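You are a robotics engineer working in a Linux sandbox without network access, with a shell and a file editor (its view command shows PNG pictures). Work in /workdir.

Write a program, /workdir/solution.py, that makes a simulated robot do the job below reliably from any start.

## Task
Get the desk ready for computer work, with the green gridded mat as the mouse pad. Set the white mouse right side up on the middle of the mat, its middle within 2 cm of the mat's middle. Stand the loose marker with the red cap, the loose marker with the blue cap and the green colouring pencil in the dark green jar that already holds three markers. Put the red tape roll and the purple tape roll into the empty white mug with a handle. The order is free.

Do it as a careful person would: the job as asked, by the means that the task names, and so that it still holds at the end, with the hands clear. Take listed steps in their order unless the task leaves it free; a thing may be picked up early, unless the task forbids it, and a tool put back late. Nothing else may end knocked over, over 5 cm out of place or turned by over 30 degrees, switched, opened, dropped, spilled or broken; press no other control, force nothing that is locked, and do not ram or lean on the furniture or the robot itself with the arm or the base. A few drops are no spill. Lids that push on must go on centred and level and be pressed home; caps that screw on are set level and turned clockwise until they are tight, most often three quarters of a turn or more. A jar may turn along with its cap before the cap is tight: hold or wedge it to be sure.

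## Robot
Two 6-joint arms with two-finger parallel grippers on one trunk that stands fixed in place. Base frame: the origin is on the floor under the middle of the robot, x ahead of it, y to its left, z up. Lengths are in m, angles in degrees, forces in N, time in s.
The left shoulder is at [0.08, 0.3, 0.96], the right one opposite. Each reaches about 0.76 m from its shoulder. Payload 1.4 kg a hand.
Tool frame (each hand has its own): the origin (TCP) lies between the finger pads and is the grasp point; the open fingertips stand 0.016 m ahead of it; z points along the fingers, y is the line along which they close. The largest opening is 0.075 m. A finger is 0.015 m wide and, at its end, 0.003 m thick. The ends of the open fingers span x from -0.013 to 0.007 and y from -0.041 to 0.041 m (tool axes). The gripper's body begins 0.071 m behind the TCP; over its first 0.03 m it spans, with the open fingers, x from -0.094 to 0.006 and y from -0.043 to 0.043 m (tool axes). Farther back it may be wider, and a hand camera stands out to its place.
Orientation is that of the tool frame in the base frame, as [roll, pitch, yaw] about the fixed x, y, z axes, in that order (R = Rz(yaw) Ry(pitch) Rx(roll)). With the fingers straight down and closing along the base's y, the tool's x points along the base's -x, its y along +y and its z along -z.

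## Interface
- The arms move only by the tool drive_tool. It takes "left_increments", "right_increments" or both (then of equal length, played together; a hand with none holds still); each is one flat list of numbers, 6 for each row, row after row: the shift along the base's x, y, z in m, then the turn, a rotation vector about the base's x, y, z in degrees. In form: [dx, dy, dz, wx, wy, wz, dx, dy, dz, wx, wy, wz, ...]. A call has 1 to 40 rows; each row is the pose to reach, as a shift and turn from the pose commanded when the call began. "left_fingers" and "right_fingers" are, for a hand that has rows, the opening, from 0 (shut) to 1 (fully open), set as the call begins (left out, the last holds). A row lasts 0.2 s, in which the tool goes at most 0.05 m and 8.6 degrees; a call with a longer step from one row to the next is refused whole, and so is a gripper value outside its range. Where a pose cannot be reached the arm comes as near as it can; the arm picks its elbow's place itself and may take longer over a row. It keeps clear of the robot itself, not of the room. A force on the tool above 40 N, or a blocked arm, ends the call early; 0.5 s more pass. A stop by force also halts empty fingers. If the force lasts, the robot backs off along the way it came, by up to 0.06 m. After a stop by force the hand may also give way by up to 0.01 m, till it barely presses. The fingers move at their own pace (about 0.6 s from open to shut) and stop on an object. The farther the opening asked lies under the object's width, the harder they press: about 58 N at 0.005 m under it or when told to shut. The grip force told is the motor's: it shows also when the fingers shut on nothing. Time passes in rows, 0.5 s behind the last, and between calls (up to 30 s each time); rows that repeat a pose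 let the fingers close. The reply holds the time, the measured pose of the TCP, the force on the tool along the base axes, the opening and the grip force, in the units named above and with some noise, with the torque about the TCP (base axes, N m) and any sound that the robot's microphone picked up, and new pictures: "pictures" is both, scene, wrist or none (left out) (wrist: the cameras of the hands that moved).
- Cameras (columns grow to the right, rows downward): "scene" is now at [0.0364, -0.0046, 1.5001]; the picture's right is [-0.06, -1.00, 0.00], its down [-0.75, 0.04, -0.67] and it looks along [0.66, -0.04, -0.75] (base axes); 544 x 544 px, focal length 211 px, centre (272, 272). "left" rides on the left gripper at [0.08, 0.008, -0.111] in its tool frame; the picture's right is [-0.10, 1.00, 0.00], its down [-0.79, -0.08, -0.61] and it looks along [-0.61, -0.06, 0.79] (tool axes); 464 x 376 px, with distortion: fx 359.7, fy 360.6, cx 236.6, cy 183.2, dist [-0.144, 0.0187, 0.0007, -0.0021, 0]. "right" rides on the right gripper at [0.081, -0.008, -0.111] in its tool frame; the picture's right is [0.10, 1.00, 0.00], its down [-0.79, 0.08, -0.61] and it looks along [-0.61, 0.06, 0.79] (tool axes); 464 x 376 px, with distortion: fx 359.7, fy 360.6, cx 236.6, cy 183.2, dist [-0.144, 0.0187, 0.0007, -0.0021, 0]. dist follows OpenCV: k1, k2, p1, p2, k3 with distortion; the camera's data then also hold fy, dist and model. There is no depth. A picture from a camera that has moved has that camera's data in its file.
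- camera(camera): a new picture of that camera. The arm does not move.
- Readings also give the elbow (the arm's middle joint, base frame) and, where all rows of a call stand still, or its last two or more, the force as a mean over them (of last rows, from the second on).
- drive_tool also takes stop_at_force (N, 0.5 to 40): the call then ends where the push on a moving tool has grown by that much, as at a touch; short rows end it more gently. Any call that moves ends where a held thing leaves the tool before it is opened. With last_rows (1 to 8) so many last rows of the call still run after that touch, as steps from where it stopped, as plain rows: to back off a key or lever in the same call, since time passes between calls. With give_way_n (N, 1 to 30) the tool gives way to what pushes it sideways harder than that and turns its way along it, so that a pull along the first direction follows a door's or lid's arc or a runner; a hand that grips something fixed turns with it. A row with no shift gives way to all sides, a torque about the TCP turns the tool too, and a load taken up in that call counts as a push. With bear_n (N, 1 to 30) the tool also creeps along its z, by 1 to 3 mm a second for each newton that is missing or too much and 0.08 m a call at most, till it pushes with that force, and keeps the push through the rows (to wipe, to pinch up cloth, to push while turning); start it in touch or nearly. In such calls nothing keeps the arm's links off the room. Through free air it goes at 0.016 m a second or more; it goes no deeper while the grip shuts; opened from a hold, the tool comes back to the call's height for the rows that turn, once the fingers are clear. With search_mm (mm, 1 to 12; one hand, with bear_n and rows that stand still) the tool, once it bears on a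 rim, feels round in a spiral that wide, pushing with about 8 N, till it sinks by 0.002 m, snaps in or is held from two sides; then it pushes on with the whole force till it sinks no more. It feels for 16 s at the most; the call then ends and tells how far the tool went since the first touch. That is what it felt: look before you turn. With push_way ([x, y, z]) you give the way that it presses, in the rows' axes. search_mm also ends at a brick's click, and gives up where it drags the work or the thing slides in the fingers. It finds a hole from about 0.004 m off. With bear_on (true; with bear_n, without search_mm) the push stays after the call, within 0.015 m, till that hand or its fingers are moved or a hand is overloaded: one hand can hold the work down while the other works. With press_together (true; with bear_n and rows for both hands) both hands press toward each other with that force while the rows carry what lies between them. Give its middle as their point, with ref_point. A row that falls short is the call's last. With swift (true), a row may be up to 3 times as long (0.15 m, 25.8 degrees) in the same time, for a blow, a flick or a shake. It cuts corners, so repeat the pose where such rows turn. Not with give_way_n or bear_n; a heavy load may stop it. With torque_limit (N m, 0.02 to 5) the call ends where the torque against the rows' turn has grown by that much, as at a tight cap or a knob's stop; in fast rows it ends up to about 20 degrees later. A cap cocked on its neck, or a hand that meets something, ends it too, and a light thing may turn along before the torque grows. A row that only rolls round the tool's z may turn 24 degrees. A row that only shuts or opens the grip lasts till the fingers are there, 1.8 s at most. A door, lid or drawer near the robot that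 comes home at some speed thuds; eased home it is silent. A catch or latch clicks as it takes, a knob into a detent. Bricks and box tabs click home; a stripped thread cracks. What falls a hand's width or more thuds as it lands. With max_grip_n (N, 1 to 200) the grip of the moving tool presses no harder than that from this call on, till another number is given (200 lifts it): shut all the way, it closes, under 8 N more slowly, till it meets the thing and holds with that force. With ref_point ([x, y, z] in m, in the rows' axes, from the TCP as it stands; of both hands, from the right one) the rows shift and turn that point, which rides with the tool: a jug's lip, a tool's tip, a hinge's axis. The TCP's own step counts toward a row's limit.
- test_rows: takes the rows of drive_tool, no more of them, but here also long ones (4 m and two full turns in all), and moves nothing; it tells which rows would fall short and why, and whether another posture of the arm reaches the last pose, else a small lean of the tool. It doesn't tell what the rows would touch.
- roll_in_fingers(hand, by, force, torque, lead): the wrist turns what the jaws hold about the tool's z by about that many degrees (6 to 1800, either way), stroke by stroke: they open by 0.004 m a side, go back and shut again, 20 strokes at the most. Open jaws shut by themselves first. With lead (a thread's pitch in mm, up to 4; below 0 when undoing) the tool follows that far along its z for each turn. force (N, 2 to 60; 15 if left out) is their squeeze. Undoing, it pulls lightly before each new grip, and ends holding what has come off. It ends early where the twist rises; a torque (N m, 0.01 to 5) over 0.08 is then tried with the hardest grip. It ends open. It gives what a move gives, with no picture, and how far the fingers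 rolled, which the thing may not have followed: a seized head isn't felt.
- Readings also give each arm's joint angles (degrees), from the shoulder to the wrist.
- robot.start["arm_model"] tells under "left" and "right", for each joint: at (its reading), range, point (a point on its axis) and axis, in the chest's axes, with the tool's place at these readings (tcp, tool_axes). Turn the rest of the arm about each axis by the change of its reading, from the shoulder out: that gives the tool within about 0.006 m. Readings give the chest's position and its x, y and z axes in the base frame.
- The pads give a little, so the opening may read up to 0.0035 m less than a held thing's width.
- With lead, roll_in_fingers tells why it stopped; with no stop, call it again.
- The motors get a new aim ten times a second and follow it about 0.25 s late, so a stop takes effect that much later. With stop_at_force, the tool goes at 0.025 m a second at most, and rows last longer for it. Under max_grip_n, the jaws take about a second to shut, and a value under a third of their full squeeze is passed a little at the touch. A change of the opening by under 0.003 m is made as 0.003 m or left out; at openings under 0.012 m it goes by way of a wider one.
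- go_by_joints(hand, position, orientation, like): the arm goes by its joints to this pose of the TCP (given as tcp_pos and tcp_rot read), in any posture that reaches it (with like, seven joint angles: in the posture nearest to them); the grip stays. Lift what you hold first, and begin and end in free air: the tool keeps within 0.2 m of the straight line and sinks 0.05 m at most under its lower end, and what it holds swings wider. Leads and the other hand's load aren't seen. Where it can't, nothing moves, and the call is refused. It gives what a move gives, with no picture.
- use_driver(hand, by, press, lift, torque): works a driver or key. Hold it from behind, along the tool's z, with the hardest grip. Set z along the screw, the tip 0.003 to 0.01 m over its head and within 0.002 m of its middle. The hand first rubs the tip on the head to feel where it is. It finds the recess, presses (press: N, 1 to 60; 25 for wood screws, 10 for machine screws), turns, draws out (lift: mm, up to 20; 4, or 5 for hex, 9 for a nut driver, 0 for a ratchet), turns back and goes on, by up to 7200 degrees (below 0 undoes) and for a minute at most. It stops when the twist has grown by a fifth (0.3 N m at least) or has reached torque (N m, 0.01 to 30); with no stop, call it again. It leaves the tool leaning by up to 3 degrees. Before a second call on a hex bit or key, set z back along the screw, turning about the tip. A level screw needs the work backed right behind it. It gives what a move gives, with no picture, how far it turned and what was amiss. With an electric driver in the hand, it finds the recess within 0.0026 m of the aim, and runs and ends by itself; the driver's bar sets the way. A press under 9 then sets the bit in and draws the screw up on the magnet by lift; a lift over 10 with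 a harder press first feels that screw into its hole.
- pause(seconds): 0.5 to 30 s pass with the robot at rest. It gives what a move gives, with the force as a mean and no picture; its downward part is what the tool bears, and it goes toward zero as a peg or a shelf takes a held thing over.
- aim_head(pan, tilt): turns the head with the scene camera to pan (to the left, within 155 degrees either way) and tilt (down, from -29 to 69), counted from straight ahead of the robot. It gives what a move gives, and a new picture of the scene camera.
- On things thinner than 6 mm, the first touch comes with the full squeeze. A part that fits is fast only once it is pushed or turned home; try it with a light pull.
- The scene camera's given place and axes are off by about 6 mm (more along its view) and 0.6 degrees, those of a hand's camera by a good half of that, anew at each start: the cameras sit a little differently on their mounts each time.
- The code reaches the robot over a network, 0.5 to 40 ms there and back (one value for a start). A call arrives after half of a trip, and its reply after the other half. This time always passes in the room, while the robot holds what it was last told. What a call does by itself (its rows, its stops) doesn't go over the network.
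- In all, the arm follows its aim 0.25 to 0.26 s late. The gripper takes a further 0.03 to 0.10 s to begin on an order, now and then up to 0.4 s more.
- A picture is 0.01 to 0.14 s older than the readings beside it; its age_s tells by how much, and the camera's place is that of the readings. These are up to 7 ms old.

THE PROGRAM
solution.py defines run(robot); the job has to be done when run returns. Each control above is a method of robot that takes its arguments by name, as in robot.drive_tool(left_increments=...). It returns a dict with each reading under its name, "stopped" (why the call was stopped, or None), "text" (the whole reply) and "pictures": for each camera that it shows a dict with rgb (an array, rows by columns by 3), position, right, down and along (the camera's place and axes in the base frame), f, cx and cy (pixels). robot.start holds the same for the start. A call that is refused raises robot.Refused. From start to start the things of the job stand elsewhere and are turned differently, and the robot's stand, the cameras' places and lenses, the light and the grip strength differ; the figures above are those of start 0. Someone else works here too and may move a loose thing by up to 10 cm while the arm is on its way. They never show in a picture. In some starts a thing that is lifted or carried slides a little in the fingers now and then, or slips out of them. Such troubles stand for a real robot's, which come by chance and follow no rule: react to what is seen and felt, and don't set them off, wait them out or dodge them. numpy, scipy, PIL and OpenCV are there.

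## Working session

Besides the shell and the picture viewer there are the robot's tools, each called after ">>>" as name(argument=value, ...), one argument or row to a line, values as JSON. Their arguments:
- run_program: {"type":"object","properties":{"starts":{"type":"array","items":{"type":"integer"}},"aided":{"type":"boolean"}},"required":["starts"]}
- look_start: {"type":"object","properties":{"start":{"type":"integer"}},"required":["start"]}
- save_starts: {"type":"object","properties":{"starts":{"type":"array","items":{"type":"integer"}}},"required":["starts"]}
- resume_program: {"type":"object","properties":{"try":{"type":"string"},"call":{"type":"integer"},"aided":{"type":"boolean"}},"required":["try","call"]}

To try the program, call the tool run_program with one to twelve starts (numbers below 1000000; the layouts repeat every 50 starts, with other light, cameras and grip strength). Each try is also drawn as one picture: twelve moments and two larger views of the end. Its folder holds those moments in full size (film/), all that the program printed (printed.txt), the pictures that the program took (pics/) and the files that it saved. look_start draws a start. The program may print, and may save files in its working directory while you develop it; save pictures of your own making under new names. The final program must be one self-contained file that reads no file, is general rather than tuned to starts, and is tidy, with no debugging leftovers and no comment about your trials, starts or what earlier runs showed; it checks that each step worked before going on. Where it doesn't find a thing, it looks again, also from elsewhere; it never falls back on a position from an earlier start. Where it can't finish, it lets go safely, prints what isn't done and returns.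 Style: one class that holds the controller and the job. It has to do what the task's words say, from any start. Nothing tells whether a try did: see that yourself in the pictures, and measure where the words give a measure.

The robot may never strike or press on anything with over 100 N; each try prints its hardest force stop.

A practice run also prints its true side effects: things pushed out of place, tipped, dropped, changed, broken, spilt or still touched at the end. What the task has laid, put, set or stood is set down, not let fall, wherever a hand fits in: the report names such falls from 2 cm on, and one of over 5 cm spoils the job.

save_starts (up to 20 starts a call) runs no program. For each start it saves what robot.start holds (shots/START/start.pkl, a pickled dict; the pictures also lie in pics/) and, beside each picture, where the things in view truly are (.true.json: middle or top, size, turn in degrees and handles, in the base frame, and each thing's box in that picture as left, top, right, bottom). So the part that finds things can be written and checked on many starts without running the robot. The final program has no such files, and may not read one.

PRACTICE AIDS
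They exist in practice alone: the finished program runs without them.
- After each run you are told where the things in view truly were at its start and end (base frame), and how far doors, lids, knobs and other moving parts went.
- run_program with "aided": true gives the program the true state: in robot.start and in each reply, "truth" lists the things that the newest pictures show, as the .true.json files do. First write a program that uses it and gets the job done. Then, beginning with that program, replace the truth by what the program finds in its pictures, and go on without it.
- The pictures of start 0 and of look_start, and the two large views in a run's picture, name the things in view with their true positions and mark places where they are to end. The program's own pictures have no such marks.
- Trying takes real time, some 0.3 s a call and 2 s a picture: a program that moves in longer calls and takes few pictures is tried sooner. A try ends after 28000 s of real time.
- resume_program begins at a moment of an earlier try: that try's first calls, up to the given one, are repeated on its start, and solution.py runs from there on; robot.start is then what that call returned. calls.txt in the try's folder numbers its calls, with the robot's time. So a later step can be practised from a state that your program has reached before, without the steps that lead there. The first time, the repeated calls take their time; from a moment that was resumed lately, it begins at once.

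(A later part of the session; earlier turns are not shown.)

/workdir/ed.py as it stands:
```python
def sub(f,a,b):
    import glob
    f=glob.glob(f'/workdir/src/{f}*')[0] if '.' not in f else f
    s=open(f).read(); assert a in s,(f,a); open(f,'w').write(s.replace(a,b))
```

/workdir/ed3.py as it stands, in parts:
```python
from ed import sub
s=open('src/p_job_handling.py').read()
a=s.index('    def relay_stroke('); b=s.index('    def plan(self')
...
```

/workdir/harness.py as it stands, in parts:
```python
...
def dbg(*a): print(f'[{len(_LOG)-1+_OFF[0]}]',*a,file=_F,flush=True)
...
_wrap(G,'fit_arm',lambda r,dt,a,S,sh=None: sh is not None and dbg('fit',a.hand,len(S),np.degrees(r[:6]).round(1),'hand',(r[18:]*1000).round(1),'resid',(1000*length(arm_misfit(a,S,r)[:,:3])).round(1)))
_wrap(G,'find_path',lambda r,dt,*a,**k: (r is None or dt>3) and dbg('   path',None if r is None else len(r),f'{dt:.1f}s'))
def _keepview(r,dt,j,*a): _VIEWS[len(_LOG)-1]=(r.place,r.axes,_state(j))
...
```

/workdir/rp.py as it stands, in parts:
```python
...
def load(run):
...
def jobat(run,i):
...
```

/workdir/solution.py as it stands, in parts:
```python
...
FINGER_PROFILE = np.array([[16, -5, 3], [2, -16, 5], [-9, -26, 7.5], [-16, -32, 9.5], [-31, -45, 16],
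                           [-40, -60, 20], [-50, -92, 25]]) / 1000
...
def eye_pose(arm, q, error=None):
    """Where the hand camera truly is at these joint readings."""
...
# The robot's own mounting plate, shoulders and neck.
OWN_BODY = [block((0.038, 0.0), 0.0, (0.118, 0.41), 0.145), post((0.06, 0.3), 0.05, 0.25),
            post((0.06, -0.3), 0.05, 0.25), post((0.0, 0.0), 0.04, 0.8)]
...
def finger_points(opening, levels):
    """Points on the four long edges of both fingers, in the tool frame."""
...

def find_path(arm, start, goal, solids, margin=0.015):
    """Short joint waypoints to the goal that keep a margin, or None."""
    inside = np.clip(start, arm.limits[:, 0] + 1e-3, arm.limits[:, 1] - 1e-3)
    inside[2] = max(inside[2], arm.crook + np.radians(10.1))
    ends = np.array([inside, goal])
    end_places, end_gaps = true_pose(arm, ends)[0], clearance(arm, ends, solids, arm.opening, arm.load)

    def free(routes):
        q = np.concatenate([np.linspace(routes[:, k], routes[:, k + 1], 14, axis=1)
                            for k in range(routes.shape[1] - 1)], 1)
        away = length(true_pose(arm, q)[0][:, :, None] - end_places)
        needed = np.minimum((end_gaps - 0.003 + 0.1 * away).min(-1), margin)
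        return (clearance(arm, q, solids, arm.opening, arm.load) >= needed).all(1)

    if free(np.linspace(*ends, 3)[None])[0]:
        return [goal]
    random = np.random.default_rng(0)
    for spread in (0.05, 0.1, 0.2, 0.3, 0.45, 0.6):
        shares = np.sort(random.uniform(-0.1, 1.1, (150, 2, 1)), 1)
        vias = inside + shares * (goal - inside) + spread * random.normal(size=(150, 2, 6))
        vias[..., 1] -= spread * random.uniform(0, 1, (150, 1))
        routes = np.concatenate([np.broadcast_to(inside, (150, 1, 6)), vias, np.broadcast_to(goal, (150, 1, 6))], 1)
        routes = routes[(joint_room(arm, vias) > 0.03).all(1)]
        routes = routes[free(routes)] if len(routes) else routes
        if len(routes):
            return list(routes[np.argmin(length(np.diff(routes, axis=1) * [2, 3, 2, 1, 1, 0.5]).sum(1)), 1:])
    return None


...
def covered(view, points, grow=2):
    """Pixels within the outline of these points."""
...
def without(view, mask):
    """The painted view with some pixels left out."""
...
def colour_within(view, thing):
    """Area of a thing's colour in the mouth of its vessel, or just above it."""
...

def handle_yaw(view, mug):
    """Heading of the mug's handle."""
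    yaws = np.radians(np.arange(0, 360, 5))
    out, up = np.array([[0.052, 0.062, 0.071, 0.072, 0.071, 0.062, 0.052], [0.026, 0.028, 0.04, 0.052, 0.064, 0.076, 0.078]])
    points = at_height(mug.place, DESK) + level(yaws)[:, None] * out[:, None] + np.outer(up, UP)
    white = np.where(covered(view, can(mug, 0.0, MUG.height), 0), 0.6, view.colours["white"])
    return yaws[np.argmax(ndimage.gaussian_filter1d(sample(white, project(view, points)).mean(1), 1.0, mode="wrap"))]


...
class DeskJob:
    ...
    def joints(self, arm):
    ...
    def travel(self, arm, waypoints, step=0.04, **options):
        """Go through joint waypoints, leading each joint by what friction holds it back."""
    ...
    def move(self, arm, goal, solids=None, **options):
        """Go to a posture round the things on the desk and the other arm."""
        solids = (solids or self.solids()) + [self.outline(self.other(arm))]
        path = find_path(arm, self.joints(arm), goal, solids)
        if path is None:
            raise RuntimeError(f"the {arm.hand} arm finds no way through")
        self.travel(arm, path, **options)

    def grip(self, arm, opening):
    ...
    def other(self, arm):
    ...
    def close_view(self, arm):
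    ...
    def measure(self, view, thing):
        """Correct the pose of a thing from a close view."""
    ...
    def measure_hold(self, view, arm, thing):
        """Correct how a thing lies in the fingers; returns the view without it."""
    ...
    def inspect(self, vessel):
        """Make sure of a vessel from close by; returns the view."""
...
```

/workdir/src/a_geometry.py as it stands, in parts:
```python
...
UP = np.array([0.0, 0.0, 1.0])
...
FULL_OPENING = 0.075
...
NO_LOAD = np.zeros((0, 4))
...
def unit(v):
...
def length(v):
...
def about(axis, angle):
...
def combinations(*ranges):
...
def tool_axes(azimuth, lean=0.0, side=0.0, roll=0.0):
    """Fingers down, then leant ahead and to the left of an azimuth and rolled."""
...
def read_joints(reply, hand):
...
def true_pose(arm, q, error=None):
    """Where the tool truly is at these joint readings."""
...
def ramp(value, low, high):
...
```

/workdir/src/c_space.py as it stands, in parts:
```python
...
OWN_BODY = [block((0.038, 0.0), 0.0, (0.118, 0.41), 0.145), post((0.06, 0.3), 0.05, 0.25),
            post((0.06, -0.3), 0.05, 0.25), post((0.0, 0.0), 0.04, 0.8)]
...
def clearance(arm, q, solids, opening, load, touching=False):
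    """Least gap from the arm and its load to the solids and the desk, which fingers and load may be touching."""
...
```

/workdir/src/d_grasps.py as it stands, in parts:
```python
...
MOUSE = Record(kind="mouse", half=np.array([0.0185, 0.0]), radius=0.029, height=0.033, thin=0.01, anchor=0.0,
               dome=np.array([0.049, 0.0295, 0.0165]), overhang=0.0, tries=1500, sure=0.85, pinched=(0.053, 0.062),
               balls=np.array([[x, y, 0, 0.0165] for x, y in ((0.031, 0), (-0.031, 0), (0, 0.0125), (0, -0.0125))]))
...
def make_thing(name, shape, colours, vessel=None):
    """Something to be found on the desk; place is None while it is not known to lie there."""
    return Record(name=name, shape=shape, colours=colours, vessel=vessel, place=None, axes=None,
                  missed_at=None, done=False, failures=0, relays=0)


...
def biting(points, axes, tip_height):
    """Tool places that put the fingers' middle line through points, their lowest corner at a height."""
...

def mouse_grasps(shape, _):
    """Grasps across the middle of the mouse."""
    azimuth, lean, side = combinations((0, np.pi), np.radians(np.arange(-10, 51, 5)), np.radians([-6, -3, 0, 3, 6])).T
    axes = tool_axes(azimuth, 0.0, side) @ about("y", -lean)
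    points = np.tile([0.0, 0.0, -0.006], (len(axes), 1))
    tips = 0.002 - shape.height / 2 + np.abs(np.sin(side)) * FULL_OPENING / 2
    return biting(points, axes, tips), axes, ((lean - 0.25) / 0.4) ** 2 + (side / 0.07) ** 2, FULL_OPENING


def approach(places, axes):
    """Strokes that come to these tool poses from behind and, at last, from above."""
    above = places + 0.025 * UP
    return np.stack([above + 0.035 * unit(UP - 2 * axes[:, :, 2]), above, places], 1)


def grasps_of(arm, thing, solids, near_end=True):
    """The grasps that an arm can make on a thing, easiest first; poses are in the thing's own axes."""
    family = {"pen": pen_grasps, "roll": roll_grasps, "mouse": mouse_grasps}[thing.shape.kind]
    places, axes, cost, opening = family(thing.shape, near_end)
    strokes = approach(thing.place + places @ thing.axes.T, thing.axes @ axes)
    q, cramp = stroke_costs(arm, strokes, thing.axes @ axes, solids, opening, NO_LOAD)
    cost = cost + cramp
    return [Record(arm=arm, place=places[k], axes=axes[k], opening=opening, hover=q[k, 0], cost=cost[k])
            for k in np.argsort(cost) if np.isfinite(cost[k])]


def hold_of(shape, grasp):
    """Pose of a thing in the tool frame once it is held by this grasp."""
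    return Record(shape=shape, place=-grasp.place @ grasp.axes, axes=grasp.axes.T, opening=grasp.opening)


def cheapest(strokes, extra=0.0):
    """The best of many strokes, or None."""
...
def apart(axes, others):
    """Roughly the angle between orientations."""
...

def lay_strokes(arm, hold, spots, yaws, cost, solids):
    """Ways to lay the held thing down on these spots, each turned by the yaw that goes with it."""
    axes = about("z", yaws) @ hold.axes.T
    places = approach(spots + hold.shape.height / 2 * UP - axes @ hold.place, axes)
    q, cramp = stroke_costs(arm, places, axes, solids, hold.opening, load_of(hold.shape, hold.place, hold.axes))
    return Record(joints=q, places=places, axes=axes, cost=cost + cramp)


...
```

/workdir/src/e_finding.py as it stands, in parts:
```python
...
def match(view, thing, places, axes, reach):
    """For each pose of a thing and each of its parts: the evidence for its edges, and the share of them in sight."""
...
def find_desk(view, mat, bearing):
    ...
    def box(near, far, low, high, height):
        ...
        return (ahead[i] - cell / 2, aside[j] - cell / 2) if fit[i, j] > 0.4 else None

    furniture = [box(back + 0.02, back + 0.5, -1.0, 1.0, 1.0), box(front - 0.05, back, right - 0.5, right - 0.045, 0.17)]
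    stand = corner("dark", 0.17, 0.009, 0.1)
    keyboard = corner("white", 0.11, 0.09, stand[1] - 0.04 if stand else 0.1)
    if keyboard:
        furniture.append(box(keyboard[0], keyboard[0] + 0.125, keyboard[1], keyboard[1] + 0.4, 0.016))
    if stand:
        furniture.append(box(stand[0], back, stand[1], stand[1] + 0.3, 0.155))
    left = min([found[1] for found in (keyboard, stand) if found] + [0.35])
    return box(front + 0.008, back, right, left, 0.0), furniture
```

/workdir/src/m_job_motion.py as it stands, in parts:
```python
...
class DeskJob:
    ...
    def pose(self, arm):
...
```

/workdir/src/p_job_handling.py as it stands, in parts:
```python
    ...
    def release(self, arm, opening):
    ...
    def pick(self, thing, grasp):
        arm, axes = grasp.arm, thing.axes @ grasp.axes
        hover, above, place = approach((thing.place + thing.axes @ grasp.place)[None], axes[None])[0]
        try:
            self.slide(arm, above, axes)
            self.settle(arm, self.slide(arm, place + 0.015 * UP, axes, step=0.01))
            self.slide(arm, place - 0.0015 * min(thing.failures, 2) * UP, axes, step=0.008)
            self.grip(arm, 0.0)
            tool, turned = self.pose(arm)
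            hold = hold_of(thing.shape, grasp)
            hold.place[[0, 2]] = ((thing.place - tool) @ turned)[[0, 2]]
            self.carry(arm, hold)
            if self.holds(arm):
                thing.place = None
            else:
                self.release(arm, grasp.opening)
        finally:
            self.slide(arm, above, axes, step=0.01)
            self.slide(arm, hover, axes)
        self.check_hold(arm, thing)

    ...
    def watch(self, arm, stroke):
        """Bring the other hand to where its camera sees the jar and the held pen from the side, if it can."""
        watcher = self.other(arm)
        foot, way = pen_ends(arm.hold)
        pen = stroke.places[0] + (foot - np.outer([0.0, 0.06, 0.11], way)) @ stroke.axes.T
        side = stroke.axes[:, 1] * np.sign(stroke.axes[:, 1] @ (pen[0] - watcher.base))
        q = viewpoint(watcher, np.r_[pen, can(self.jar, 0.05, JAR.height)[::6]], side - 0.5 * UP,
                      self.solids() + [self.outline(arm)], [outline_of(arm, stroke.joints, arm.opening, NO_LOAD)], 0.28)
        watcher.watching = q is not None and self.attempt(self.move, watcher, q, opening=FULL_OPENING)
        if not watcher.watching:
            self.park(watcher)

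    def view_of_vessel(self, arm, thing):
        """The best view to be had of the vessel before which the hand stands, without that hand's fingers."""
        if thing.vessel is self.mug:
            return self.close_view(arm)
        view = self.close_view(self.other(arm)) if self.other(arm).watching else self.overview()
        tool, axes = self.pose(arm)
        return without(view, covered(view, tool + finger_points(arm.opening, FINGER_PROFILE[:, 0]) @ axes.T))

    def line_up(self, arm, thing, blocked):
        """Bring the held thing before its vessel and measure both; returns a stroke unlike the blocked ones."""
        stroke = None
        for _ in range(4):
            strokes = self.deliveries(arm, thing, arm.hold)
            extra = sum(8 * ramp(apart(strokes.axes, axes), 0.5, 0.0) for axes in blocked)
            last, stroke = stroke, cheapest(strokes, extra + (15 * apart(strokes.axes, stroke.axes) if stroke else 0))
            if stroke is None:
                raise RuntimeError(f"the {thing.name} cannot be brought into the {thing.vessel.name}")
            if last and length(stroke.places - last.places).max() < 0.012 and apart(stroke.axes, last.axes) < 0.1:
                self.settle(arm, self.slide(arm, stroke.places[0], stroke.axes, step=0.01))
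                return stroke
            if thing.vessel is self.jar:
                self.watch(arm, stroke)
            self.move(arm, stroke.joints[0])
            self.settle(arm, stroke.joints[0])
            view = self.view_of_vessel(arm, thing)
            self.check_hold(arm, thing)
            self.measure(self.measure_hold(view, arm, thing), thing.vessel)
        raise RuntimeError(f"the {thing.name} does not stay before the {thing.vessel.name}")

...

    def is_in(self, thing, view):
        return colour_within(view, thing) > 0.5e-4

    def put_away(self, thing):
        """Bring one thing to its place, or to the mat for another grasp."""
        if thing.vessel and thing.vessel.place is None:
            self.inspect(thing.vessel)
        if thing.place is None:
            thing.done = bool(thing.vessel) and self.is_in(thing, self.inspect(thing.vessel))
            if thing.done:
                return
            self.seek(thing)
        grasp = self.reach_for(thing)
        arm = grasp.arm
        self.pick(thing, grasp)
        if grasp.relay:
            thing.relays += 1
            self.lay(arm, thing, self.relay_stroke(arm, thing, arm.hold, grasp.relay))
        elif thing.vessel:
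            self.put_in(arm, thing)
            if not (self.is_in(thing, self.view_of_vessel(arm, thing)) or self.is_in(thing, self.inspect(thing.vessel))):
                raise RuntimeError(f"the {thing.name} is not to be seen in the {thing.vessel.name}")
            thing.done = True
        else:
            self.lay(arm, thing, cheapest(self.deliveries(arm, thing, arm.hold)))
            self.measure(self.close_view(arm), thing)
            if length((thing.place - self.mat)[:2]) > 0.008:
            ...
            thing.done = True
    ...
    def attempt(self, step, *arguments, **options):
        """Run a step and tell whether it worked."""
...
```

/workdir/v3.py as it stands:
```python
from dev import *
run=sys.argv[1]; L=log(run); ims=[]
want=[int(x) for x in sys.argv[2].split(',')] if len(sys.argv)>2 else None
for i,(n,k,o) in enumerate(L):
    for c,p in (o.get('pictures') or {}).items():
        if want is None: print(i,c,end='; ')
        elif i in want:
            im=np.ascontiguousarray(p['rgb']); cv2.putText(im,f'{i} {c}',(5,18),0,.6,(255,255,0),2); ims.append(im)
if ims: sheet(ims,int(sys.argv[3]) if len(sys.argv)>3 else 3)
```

```bash
cd /workdir && cat > ed4.py <<'E'
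from ed import sub
s=open('src/d_grasps.py').read()
a=s.index('def mouse_grasps('); b=s.index('def approach(')
s=s[:a]+'''def mouse_grasps(shape, _):
    """Grasps across the middle of the mouse; where room is short, askew and with one finger close to it."""
    end, skew, lean, side, offset = combinations((0, np.pi), np.radians([-20, -10, 0, 10, 20]), np.radians(np.arange(-10, 51, 7.5)),
                                                 np.radians([-10, -5, 0, 5, 10]), (-1, -0.5, 0, 0.5, 1)).T
    axes = tool_axes(end + skew, 0.0, side) @ about("y", -lean)
    spare = FULL_OPENING / 2 - length(axes[:, :, 1] * shape.dome) - 0.002
    points = axes[:, :, 1] * (offset * spare)[:, None] - 0.006 * UP
    tips = 0.002 - shape.height / 2 + np.abs(np.sin(side)) * FULL_OPENING / 2
    cost = ((lean - 0.25) / 0.4) ** 2 + (side / 0.09) ** 2 + (skew / 0.2) ** 2 + 2 * offset ** 2
    return biting(points, axes, tips), axes, cost, FULL_OPENING


'''+s[b:]
open('src/d_grasps.py','w').write(s)
sub('d_','pinched=(0.053, 0.062)','pinched=(0.053, 0.066)')
sub('d_','''    return Record(shape=shape, place=-grasp.place @ grasp.axes, axes=grasp.axes.T, opening=grasp.opening)
''','''    place = -grasp.place @ grasp.axes
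    place[1] = np.copysign((shape.radius + shape.inner) / 2, place[1]) if shape.kind == "roll" else 0.0
    return Record(shape=shape, place=place, axes=grasp.axes.T, opening=grasp.opening)
''')
sub('d_','''    cost = cost + cramp
    return [Record(arm''','''    cost = cost + cramp + likeness(thing.axes @ axes, thing.missed_with)
    return [Record(arm''')
sub('d_','''def lay_strokes(''','''def likeness(axes, failed):
    """A cost for orientations that are like those that have failed."""
    return sum(8 * ramp(apart(axes, other), 0.5, 0.0) for other in failed)


def lay_strokes(''')
sub('d_','missed_at=None, done','missed_at=None, missed_with=[], done')
sub('p_','''            extra = sum(8 * ramp(apart(strokes.axes, axes), 0.5, 0.0) for axes in blocked)
            last, stroke = stroke, cheapest(strokes, extra + (15 * apart(strokes.axes, stroke.axes) if stroke else 0))
''','''            extra = likeness(strokes.axes, blocked) + (15 * apart(strokes.axes, stroke.axes) if stroke else 0)
            last, stroke = stroke, cheapest(strokes, extra)
''')
sub('p_','''            else:
                self.release(arm, grasp.opening)
        finally:''','''            else:
                thing.missed_with.append(axes)
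                self.release(arm, grasp.opening)
        finally:''')
sub('p_','''                thing.place = None
            else:''','''                thing.place, thing.missed_with = None, []
            else:''')
sub('e_','box(stand[0], back, stand[1], stand[1] + 0.3, 0.155)','box(stand[0] - 0.014, back, stand[1] - 0.007, stand[1] + 0.3, 0.155)')
E
python3 ed4.py; python3 t4.py 23 5 "np.arange(-.03,.24,.04)" "[-.062,-.07,-.075,-.085,-.1,-.12,-.18,-.21]"; grep -n "TROUBLE\|grip\|plan \|lined\|near rk\|near.*cap\|lower" runs/011_start9/dbg.txt | cut -c1-150 | sed -n '22,85p' | cut -d: -f2-
```

```text
        -62   -70   -75   -85  -100  -120  -180  -210
  -30     .     .     8     3     0     0     0     0
   10     .     .     8     3     0     0     0     0
   50     .     .     9     5     2     0     0     0
   90    12    11     9     6     3     0     0     0
  130    23    13    10     7     3     0     0     1
  170    23    13    10     7     3     1     1     4
  210    23    13    10     7     3     2     3    11
16s
[147]   grip 0.025 -> 0.0253 [350 265 772] [-2.2, 1.5, 1.7]
[155]    near rk green jar 0.50 shift [-1 -3  0] 0.0deg err [ 1 -3  0]
[155]  plan marker with the red cap left cost 0.8 relay None 0s z [ 0.09  0.15 -0.98]
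[157]    near  the red cap 0.98 shift [ 0 -4  0] 0.0deg err [ 2 -1  0]
[161]   grip 0.000 -> 0.0125 [352 271 773] [-1.8, -0.7, 8.0]
[168]    near  the red cap 0.02 shift [0 0 0] 0.0deg err [ 1 -3  0]
[168]    near rk green jar 0.38 shift [-1  1  0] 0.0deg err [-1 -2  0]
[170]   lined up cost 0.9 [307 479 878] [ 0.35  0.92 -0.17] hold [53  0 25] err [0 1 0]
[180]   lower left [0 0 3] [0.2, 0.5, 5.6]
[181]   grip 0.019 -> 0.0192 [307 477 878] [0.7, 0.5, 0.6]
[185]    near rk green jar 0.47 shift [ 5 -3  0] 0.0deg err [ 5 -5  0]
[187]  plan marker with the blue cap right cost 10.6 relay left 1s z [ 0.05  0.17 -0.98]
[189]    near the blue cap 0.79 shift [ 4 -7  0] 0.7deg err [ 4 -7  0]
[189]  plan marker with the blue cap left cost 5.9 relay left 1s z [ 0.16 -0.08 -0.98]
[193]    near the blue cap 0.89 shift [ 0 -3  0] 0.2deg err [  4 -10   0]
[200]   grip 0.000 -> 0.0122 [393 135 771] [-2.4, 1.2, 3.7]
[202] TROUBLE there is no room for the marker with the blue cap on the mat ['put_away', 'lay']
[211]   lower left [0 1 3] [-0.5, -0.1, 5.4]
[212]   grip 0.025 -> 0.025 [315 373 774] [0.8, 0.7, 4.9]
[216]  plan marker with the blue cap left cost 15.6 relay left 1s z [ 0.  0. -1.]
[218]    near the blue cap 1.09 shift [5 1 0] 0.1deg err [ 4 -3  0]
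[222]   grip 0.000 -> 0.0125 [314 374 772] [-0.8, 0.6, 7.0]
[230]   lower left [-1 -1  1] [-1.0, -0.7, 2.3]
[231]   grip 0.025 -> 0.0253 [287 228 771] [0.0, -0.9, 3.6]
[235]  plan marker with the blue cap left cost 7.2 relay left 1s z [ 0.  0. -1.]
[237]    near the blue cap 0.85 shift [ 5 -4  0] 1.5deg err [ 5 -5  0]
[237]  plan marker with the blue cap left cost 7.2 relay left 1s z [ 0.  0. -1.]
[239]    near the blue cap 0.63 shift [ 0 -1  0] 0.2deg err [ 4 -5  0]
[244]   grip 0.000 -> 0.0122 [308 225 771] [1.2, -1.0, 6.1]
[253]   lower left [3 1 3] [0.0, 0.2, 5.0]
[254]   grip 0.025 -> 0.025 [365 330 772] [-0.2, 1.4, 6.4]
[258]  plan marker with the blue cap left cost 4.1 relay None 0s z [ 0.04 -0.08 -1.  ]
[260]    near the blue cap 0.90 shift [0 3 0] 1.5deg err [1 1 0]
[264]   grip 0.000 -> 0.0125 [356 361 773] [-1.8, -0.8, 8.1]
[271]    near the blue cap 0.88 shift [-1 -3 -5] 1.9deg err [ 0 -6  2]
[271]    near rk green jar 0.71 shift [-10   6   0] 0.0deg err [-5  1  0]
[275]    near the blue cap 0.45 shift [ 0 -1  2] 6.2deg err [-1 -7  4]
[275]    near rk green jar 0.55 shift [7 6 0] 0.0deg err [2 7 0]
[281]    near the blue cap 0.51 shift [ 1  6 -2] 6.7deg err [ 2 -1  1]
[281]    near rk green jar 0.47 shift [1 0 0] 0.0deg err [3 7 0]
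[285]    near the blue cap 0.42 shift [ 0 -2  2] 13.7deg err [ 1 -2  3]
[285]    near rk green jar 0.72 shift [4 0 0] 0.0deg err [7 7 0]
[285] TROUBLE the marker with the blue cap does not stay before the dark green jar ['put_away', 'put_in', 'line_up']
[295]   lower left [-1 -2  2] [0.2, 0.7, 3.8]
[296]   grip 0.025 -> 0.0253 [345 274 772] [-0.5, -0.3, 6.0]
[301]    near rk green jar 0.89 shift [-5 -6  0] 0.0deg err [2 1 0]
[301]  plan marker with the blue cap left cost 0.6 relay None 0s z [ 0.13  0.23 -0.97]
[304]    near the blue cap 0.98 shift [ 0 -4  0] 0.5deg err [ 1 -3  0]
[311]   grip 0.000 -> 0.0125 [349 267 773] [-1.0, -1.3, 5.6]
[316]    near the blue cap 0.02 shift [0 0 0] 0.0deg err [ 2 -3  1]
[316]    near rk green jar 0.02 shift [0 0 0] 0.0deg err [7 7 0]
[316] TROUBLE the dark green jar is not where it was seen ['put_away', 'put_in', 'line_up', 'measure']
[322]   lower left [ 1 -1  1] [-0.8, -0.3, 3.9]
[323]   grip 0.025 -> 0.0253 [313 254 773] [-1.4, -0.9, 3.4]
[330]    near rk green jar 0.48 shift [ 3 -6  0] 0.0deg err [ 4 -5  0]
[330]  plan green pencil left cost 5.5 relay left 1s z [ 0.16 -0.2  -0.97]
[332]  plan green pencil left cost 5.3 relay left 1s z [ 0.16 -0.2  -0.97]
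[339]   grip 0.000 -> 0.0058 [438 145 770] [0.7, -0.6, 2.4]
[349]   lower left [1 0 2] [0.2, -1.1, 3.1]
[350]   grip 0.020 -> 0.0195 [311 215 773] [-2.7, -0.1, 4.4]
[354]  plan green pencil left cost 0.8 relay None 0s z [-0.15  0.09 -0.98]
[362]   grip 0.000 -> 0.0058 [345 198 770] [1.2, 0.3, 2.7]
[370]    near rk green jar 0.70 shift [ 0 11  0] 0.0deg err [4 6 0]
[372]   lined up cost 1.0 [310 481 901] [ 0.34  0.9  -0.26] hold [62  0 38] err [0 0 1]
```

```bash
cd /workdir && cat > g5.py <<'E'
from rp import *
import re
for run in sys.argv[1:]:
    L,V,S=load(run); o=[]
    for l in open(f'runs/{run}/dbg.txt'):
        m=re.match(r'\[(\d+)\]\s+near rk green jar ([\d.]+).*err (.*)',l)
        if not m: continue
        j,v,a=jobat(run,int(m[1])); h=[b for b in j.arms if b.hold]
        if not h or a is None: continue
        p,R=j.pose(h[0]); look=unit(p+R@h[0].hold.place-v.place); o.append(f'{m[1]}:{abs(look@R[:,1]):.2f}/{length(p-v.place):.2f}/s{m[2]}')
    print(run,*o)
E
python3 g5.py 011_start9 011_start76 011_start22 011_start23 011_start25 011_start32 010_start54 010_start18; grep -n "TROUBLE\|grip\|plan \|lined\|near\|lower\|desk white mouse" runs/011_start9/dbg.txt | cut -c1-190 | cut -d: -f2- | awk -F'[][]' '$2>372' | head -50
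```

```text
011_start9 271:0.80/0.37/s0.71 275:0.06/0.39/s0.55 281:0.01/0.41/s0.47 285:0.32/0.41/s0.72 370:0.16/0.41/s0.70 381:0.99/0.42/s0.72 385:0.98/0.31/s0.68
011_start76 142:1.00/0.30/s0.74 173:1.00/0.30/s0.65 207:0.98/0.31/s0.61
011_start22 149:0.99/0.29/s0.72 191:0.98/0.30/s0.56 246:0.96/0.38/s0.75
011_start23 154:1.00/0.30/s0.69 185:0.98/0.31/s0.65 237:0.97/0.35/s0.67
011_start25 154:0.98/0.28/s0.76 186:0.98/0.28/s0.76 217:0.98/0.31/s0.60
011_start32 129:0.99/0.29/s0.77 164:0.99/0.30/s0.68 195:0.97/0.33/s0.61
010_start54 147:0.94/0.31/s0.74 184:0.99/0.33/s0.70 218:0.97/0.34/s0.63
010_start18 145:1.00/0.32/s0.69 179:1.00/0.32/s0.63 211:0.98/0.35/s0.70 217:0.98/0.35/s0.70
[375]   lower left [ 0 -3 91] [0.6, -2.0, 5.4]
[381]    near green pencil 0.75 shift [-15  -5   6] 9.6deg err [-1 -5 -2]
[381]    near rk green jar 0.72 shift [-6 -3  0] 0.0deg err [-1  3  0]
[385]    near green pencil 0.74 shift [ 1  0 -1] 0.3deg err [ 0 -5 -4]
[385]    near rk green jar 0.68 shift [ 3 -5  0] 0.0deg err [ 1 -2  0]
[389]   lined up cost 1.1 [286 505 896] [ 0.98  0.15 -0.14] hold [62  0 22] err [-1  0 -1]
[399]   lower left [2 1 3] [-1.6, 0.4, 4.5]
[400]   grip 0.014 -> 0.0138 [288 505 899] [-2.2, -0.3, 1.3]
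[405]  plan white mouse left cost 6.5 relay None 0s z [ 0.16  0.32 -0.93]
[406] TROUBLE stopped in row 24 (left hand): the force on the tool passed its limit at 40 N (the readings are from after the stop); the commanded pose is now the measured one ['put_away'
[408]  plan white mouse left cost 6.4 relay None 0s z [ 0.1   0.26 -0.96]
[410]    near white mouse 0.80 shift [ 0 -1  0] 6.1deg err [ 2 -1  0]
[417] TROUBLE the left arm fell short of a pose ['put_away', 'pick', 'slide', 'travel', 'drive']
[419]  plan white mouse left cost 6.4 relay None 0s z [ 0.1   0.26 -0.96]
[421]    near white mouse 0.84 shift [ 0 -2  0] 5.8deg err [ 2 -2  0]
[429] TROUBLE the left arm fell short of a pose ['put_away', 'pick', 'slide', 'travel', 'drive']
[431]  plan marker with the blue cap left cost 0.9 relay None 0s z [ 0.24  0.24 -0.94]
[433]    near the blue cap 1.11 shift [-4 -8  0] 0.5deg err [-1 -7  0]
[433]  plan marker with the blue cap left cost 0.9 relay None 0s z [ 0.24  0.24 -0.94]
[435]    near the blue cap 1.15 shift [1 0 0] 0.1deg err [-1 -6  0]
[442]   grip 0.000 -> 0.0122 [312 247 773] [-5.4, -3.7, 14.2]
[447]    near the blue cap 0.02 shift [0 0 0] 0.0deg err [ 1 -3  7]
[447]    near rk green jar 0.02 shift [0 0 0] 0.0deg err [ 1 -2  0]
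[447] TROUBLE the dark green jar is not where it was seen ['put_away', 'put_in', 'line_up', 'measure']
[455]   lower left [ 0 -1 -1] [-3.2, 0.5, 4.3]
[456]   grip 0.025 -> 0.025 [311 253 773] [-3.7, -1.2, 5.4]
[463]    near rk green jar 0.43 shift [ 0 -2  0] 0.0deg err [ 3 -4  0]
[463]  plan marker with the blue cap left cost 0.9 relay None 0s z [ 0.24  0.25 -0.94]
[465]    near the blue cap 1.15 shift [-5 -8  0] 1.0deg err [-1 -7  0]
[465]  plan marker with the blue cap left cost 0.9 relay None 0s z [ 0.24  0.24 -0.94]
[467]    near the blue cap 1.15 shift [0 0 0] 0.2deg err [-1 -7  0]
[474]   grip 0.000 -> 0.0125 [319 251 772] [-4.2, -3.3, 12.2]
[478]    near the blue cap 0.02 shift [0 0 0] 0.0deg err [ 1 -3  7]
[478]    near rk green jar 0.02 shift [0 0 0] 0.0deg err [ 3 -4  0]
[478] TROUBLE the dark green jar is not where it was seen ['put_away', 'put_in', 'line_up', 'measure']
[486]   lower left [ 2 -2  0] [-2.3, 1.0, 4.3]
[487]   grip 0.025 -> 0.0253 [316 251 773] [-0.3, 0.7, 3.2]
[494]    near rk green jar 0.40 shift [ 2 -1  0] 0.0deg err [ 4 -2  0]
[494]  plan marker with the blue cap left cost 0.9 relay None 0s z [ 0.3   0.3  -0.91]
[496]    near the blue cap 0.94 shift [-6 -9  0] 0.0deg err [-1 -6  0]
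[496]  plan marker with the blue cap left cost 0.9 relay None 0s z [ 0.24  0.24 -0.94]
[498]    near the blue cap 1.19 shift [0 2 0] 0.4deg err [-1 -5  0]
[505]   grip 0.000 -> 0.0122 [321 252 772] [-4.3, -3.2, 10.5]
[512]    near the blue cap 0.02 shift [0 0 0] 0.0deg err [ 2 -3  9]
[512]    near rk green jar 0.02 shift [0 0 0] 0.0deg err [ 4 -2  0]
[512] TROUBLE the dark green jar is not where it was seen ['put_away', 'put_in', 'line_up', 'measure']
[520]   lower left [ 2 -1  0] [-3.3, 0.9, 6.0]
[521]   grip 0.025 -> 0.0253 [317 251 772] [-2.6, -0.4, 4.8]
[525] TROUBLE there is no way to take hold of the white mouse ['put_away', 'reach_for', 'plan']
[526] TROUBLE there is no way to take hold of the white mouse ['put_away', 'reach_for', 'plan']
```

```bash
cd /workdir && cat > g6.py <<'E'
from rp import *
run='011_start9'; L,V,S=load(run); j,v,a=jobat(run,max(k for k in V if k<=405)); a=j.arms[0]
for i in (405,406,407,409,413,415,416,417):
    o=L[i][2]; q=read_joints(o,'left'); p,R=true_pose(a,q); print(i,L[i][0],(p*1000).round(),R[:,2].round(2),R[:,0].round(2),np.degrees(q).round(),o['left_wrist_force'],[round(float(clearance(a,q[None],[s],.075,NO_LOAD,True)[0]),3) for s in OWN_BODY[:2]+j.furniture])
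print(L[416][2]['text'][:50], [l for l in L[415][2]['text'].split('\n')+L[416][2]['text'].split('\n')+L[417][2]['text'].split('\n') if 'reach' in l or 'clear' in l])
for b in j.furniture: print(np.r_[b.place[:2]@b.axes[:2,:2]-b.half,b.place[:2]@b.axes[:2,:2]+b.half],b.top)
p=true_pose(a,read_joints(L[406][2],'left'))[0]; print(p[:2]@b.axes[:2,:2])
E
python3 g6.py; python3 v3.py 011_start9 405,408,410
```

```text
405 aim_head [-358.  678. 1030.] [-0.53  0.51 -0.68] [ 0.5  -0.46 -0.74] [-137.   32.   62.   42.   90.    0.] [5.3, -5.0, -2.6] [0.229, 0.154, 0.279, 0.279, 0.279, 0.255]
406 drive_tool [180. 555. 878.] [ 0.22  0.48 -0.85] [-0.68 -0.55 -0.49] [-58.  -7. 140.  20.  94. -16.] [-0.6, -0.2, 0.4] [0.044, 0.089, 0.105, 0.159, 0.103, 0.004]
407 drive_tool [-359.  682. 1029.] [-0.53  0.52 -0.68] [ 0.49 -0.46 -0.74] [-136.   33.   61.   42.   90.    0.] [4.7, -4.7, -3.8] [0.227, 0.154, 0.277, 0.277, 0.277, 0.254]
409 drive_tool [169. 519. 832.] [ 0.11  0.25 -0.96] [-0.68 -0.69 -0.25] [-57.   4. 138.  28.  93. -11.] [0.4, -0.5, 4.4] [0.021, 0.07, 0.095, 0.124, 0.053, 0.005]
413 drive_tool [173. 522. 787.] [ 0.07  0.26 -0.96] [-0.6  -0.76 -0.25] [-57.  14. 140.  16.  95.  -4.] [0.9, 1.1, -2.3] [0.001, 0.069, 0.079, 0.079, 0.01, -0.002]
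415 drive_tool [176. 524. 780.] [ 0.08  0.26 -0.96] [-0.6  -0.76 -0.26] [-57.  16. 140.  14.  95.  -4.] [-0.3, 0.8, 0.4] [0.003, 0.071, 0.072, 0.072, 0.007, -0.001]
416 drive_tool [173. 523. 796.] [ 0.07  0.26 -0.96] [-0.61 -0.76 -0.25] [-57.  12. 139.  19.  95.  -5.] [0.5, -0.6, -2.5] [0.002, 0.07, 0.087, 0.088, 0.018, -0.002]
417 drive_tool [174. 514. 831.] [ 0.07  0.26 -0.96] [-0.61 -0.75 -0.25] [-56.   4. 138.  28.  95.  -4.] [-0.8, 1.1, -3.1] [0.014, 0.061, 0.093, 0.123, 0.053, 0.01]
time_s: 915.1
left_tcp_pos: [0.1783, 0.5148, 0.789 ["left hand out of reach, approached as far as the arm can: row 3 (row 3: the arm would meet the robot's body; short by 0.004 m and 0.0 degrees)"]
[ 0.68 -0.96  1.16  1.04] 1.75
[ 0.23 -0.77  0.66 -0.32] 0.92
[0.41 0.3  0.53 0.7 ] 0.766
[0.48 0.32 0.66 0.62] 0.905
[0.52 0.27]
```

View /workdir/v/a.png

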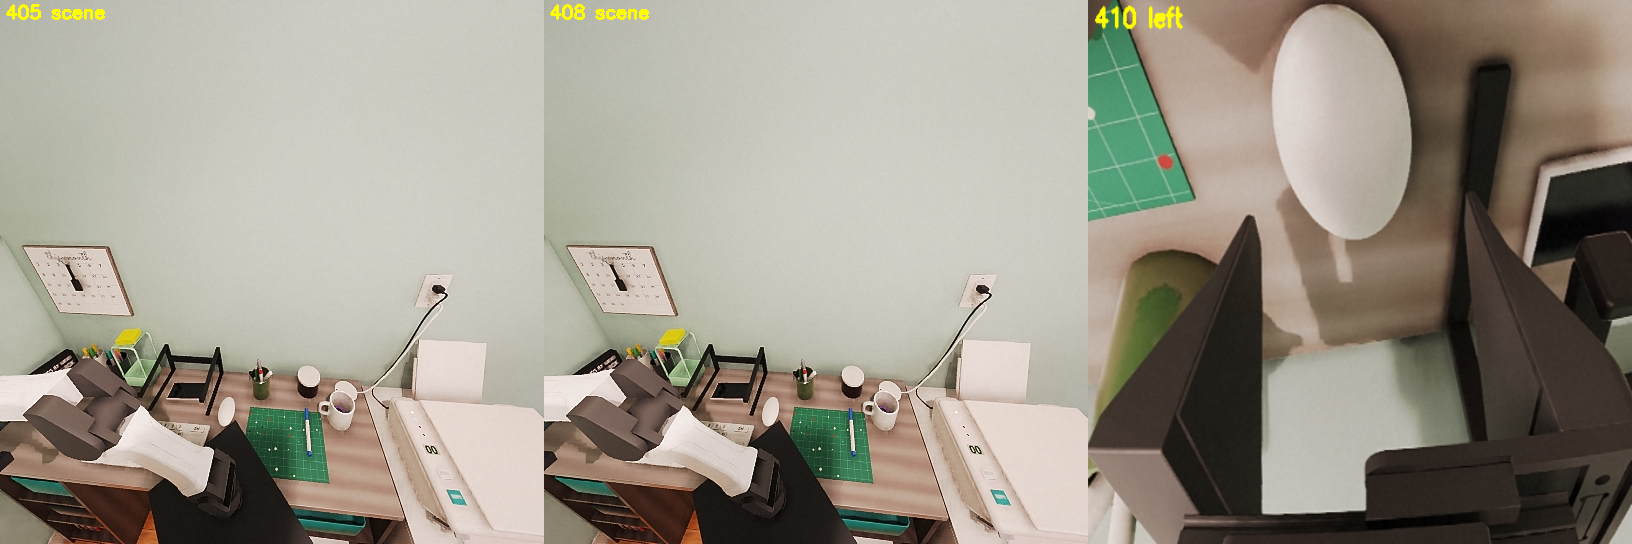

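```bash
cd /workdir && cat > ed5.py <<'E'
from ed import sub
sub('c_','def find_path(arm, start, goal, solids, margin=0.015):','def find_path(arm, start, goal, solids, margin):')
sub('c_','(end_gaps - 0.003 + 0.1 * away)','(end_gaps - 0.003 + 7 * margin * away)')
sub('c_','(0.118, 0.41), 0.145)','(0.118, 0.41), 0.148, 0.006)')
sub('m_','''        """Go to a posture round the things on the desk and the other arm."""''','''        """Go to a posture round the things on the desk and the other arm, slowly where the way is narrow."""''')
sub('m_','''        path = find_path(arm, self.joints(arm), goal, solids)
        if path is None:
            raise RuntimeError(f"the {arm.hand} arm finds no way through")
        self.travel(arm, path, **options)
''','''        for margin, step in ((0.025, 0.04), (0.01, 0.015)):
            path = find_path(arm, self.joints(arm), goal, solids, margin)
            if path is not None:
                return self.travel(arm, path, step, **options)
        raise RuntimeError(f"the {arm.hand} arm finds no way through")
''')
sub('p_','''        watcher.watching = q is not None and self.attempt(self.move, watcher, q, opening=FULL_OPENING)
''','''        watcher.watching = (q is not None and unit(pen[1] - eye_pose(watcher, q)[0]) @ side > 0.8
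                            and self.attempt(self.move, watcher, q, opening=FULL_OPENING))
''')
s=open('src/p_job_handling.py').read()
a=s.index('    def view_of_vessel('); b=s.index('    def line_up(')
s=s[:a]+'''    def view_of_vessel(self, arm, thing):
        """A close view of the vessel before which the hand stands, without that hand's fingers; None if none is to be had."""
        if thing.vessel is self.mug:
            return self.close_view(arm)
        if not self.other(arm).watching:
            return None
        view, (tool, axes) = self.close_view(self.other(arm)), self.pose(arm)
        return without(view, covered(view, tool + finger_points(arm.opening, FINGER_PROFILE[:, 0]) @ axes.T))

'''+s[b:]
open('src/p_job_handling.py','w').write(s)
sub('p_','''            self.measure(self.measure_hold(view, arm, thing), thing.vessel)
''','''            if view is None:
                return stroke
            self.measure(self.measure_hold(view, arm, thing), thing.vessel)
''')
sub('p_','''            if not (self.is_in(thing, self.view_of_vessel(arm, thing)) or self.is_in(thing, self.inspect(thing.vessel))):
''','''            if not (is_in(thing, self.view_of_vessel(arm, thing)) or is_in(thing, self.inspect(thing.vessel))):
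''')
sub('p_','self.is_in(thing, self.inspect','is_in(thing, self.inspect')
sub('p_','''    def is_in(self, thing, view):
        return colour_within(view, thing) > 0.5e-4

''','')
sub('e_','''def handle_yaw(''','''def is_in(thing, view):
    return view is not None and colour_within(view, thing) > 0.5e-4


def handle_yaw(''')
sub('/workdir/harness.py',"dbg('   path',None if r is None else len(r),f'{dt:.1f}s')","dbg('   path',None if r is None else len(r),a[4],f'{dt:.1f}s')")
sub('/workdir/summ.sh','TROUBLE\\|MAT MOVED\\|path\\|','TROUBLE\\|MAT MOVED\\|path None 0.01\\|')
E
python3 ed5.py; python3 t2.py 9; cat > rm.py <<'E'
# resume helper: python3 rm.py RUN CALL -> builds solution.py with the state stored at that survey
import sys,pickle,base64,subprocess
from dev import *
V,S=pickle.load(open(f'runs/{sys.argv[1]}/extra.pkl','rb')); print(sorted(S))
if len(sys.argv)>2:
    k=int(sys.argv[2]); d=pickle.loads(S[k])
    for t in d['standing']+d['loose']: vars(t).setdefault('missed_with',[])
    open('xs.py','w').write(f'STATE_AT={k}\nSTATE={base64.b64encode(pickle.dumps(d))!r}\n'); subprocess.run(['./build.sh','xs.py'])
E
./build.sh empty.py
```

```text
9 l 6.3 (2s) | l 1.9 (1s) | l 1.4 (0s) | r>l 7.8 (1s) | l>l 20.8 (1s) | l 8.2 (1s)
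```

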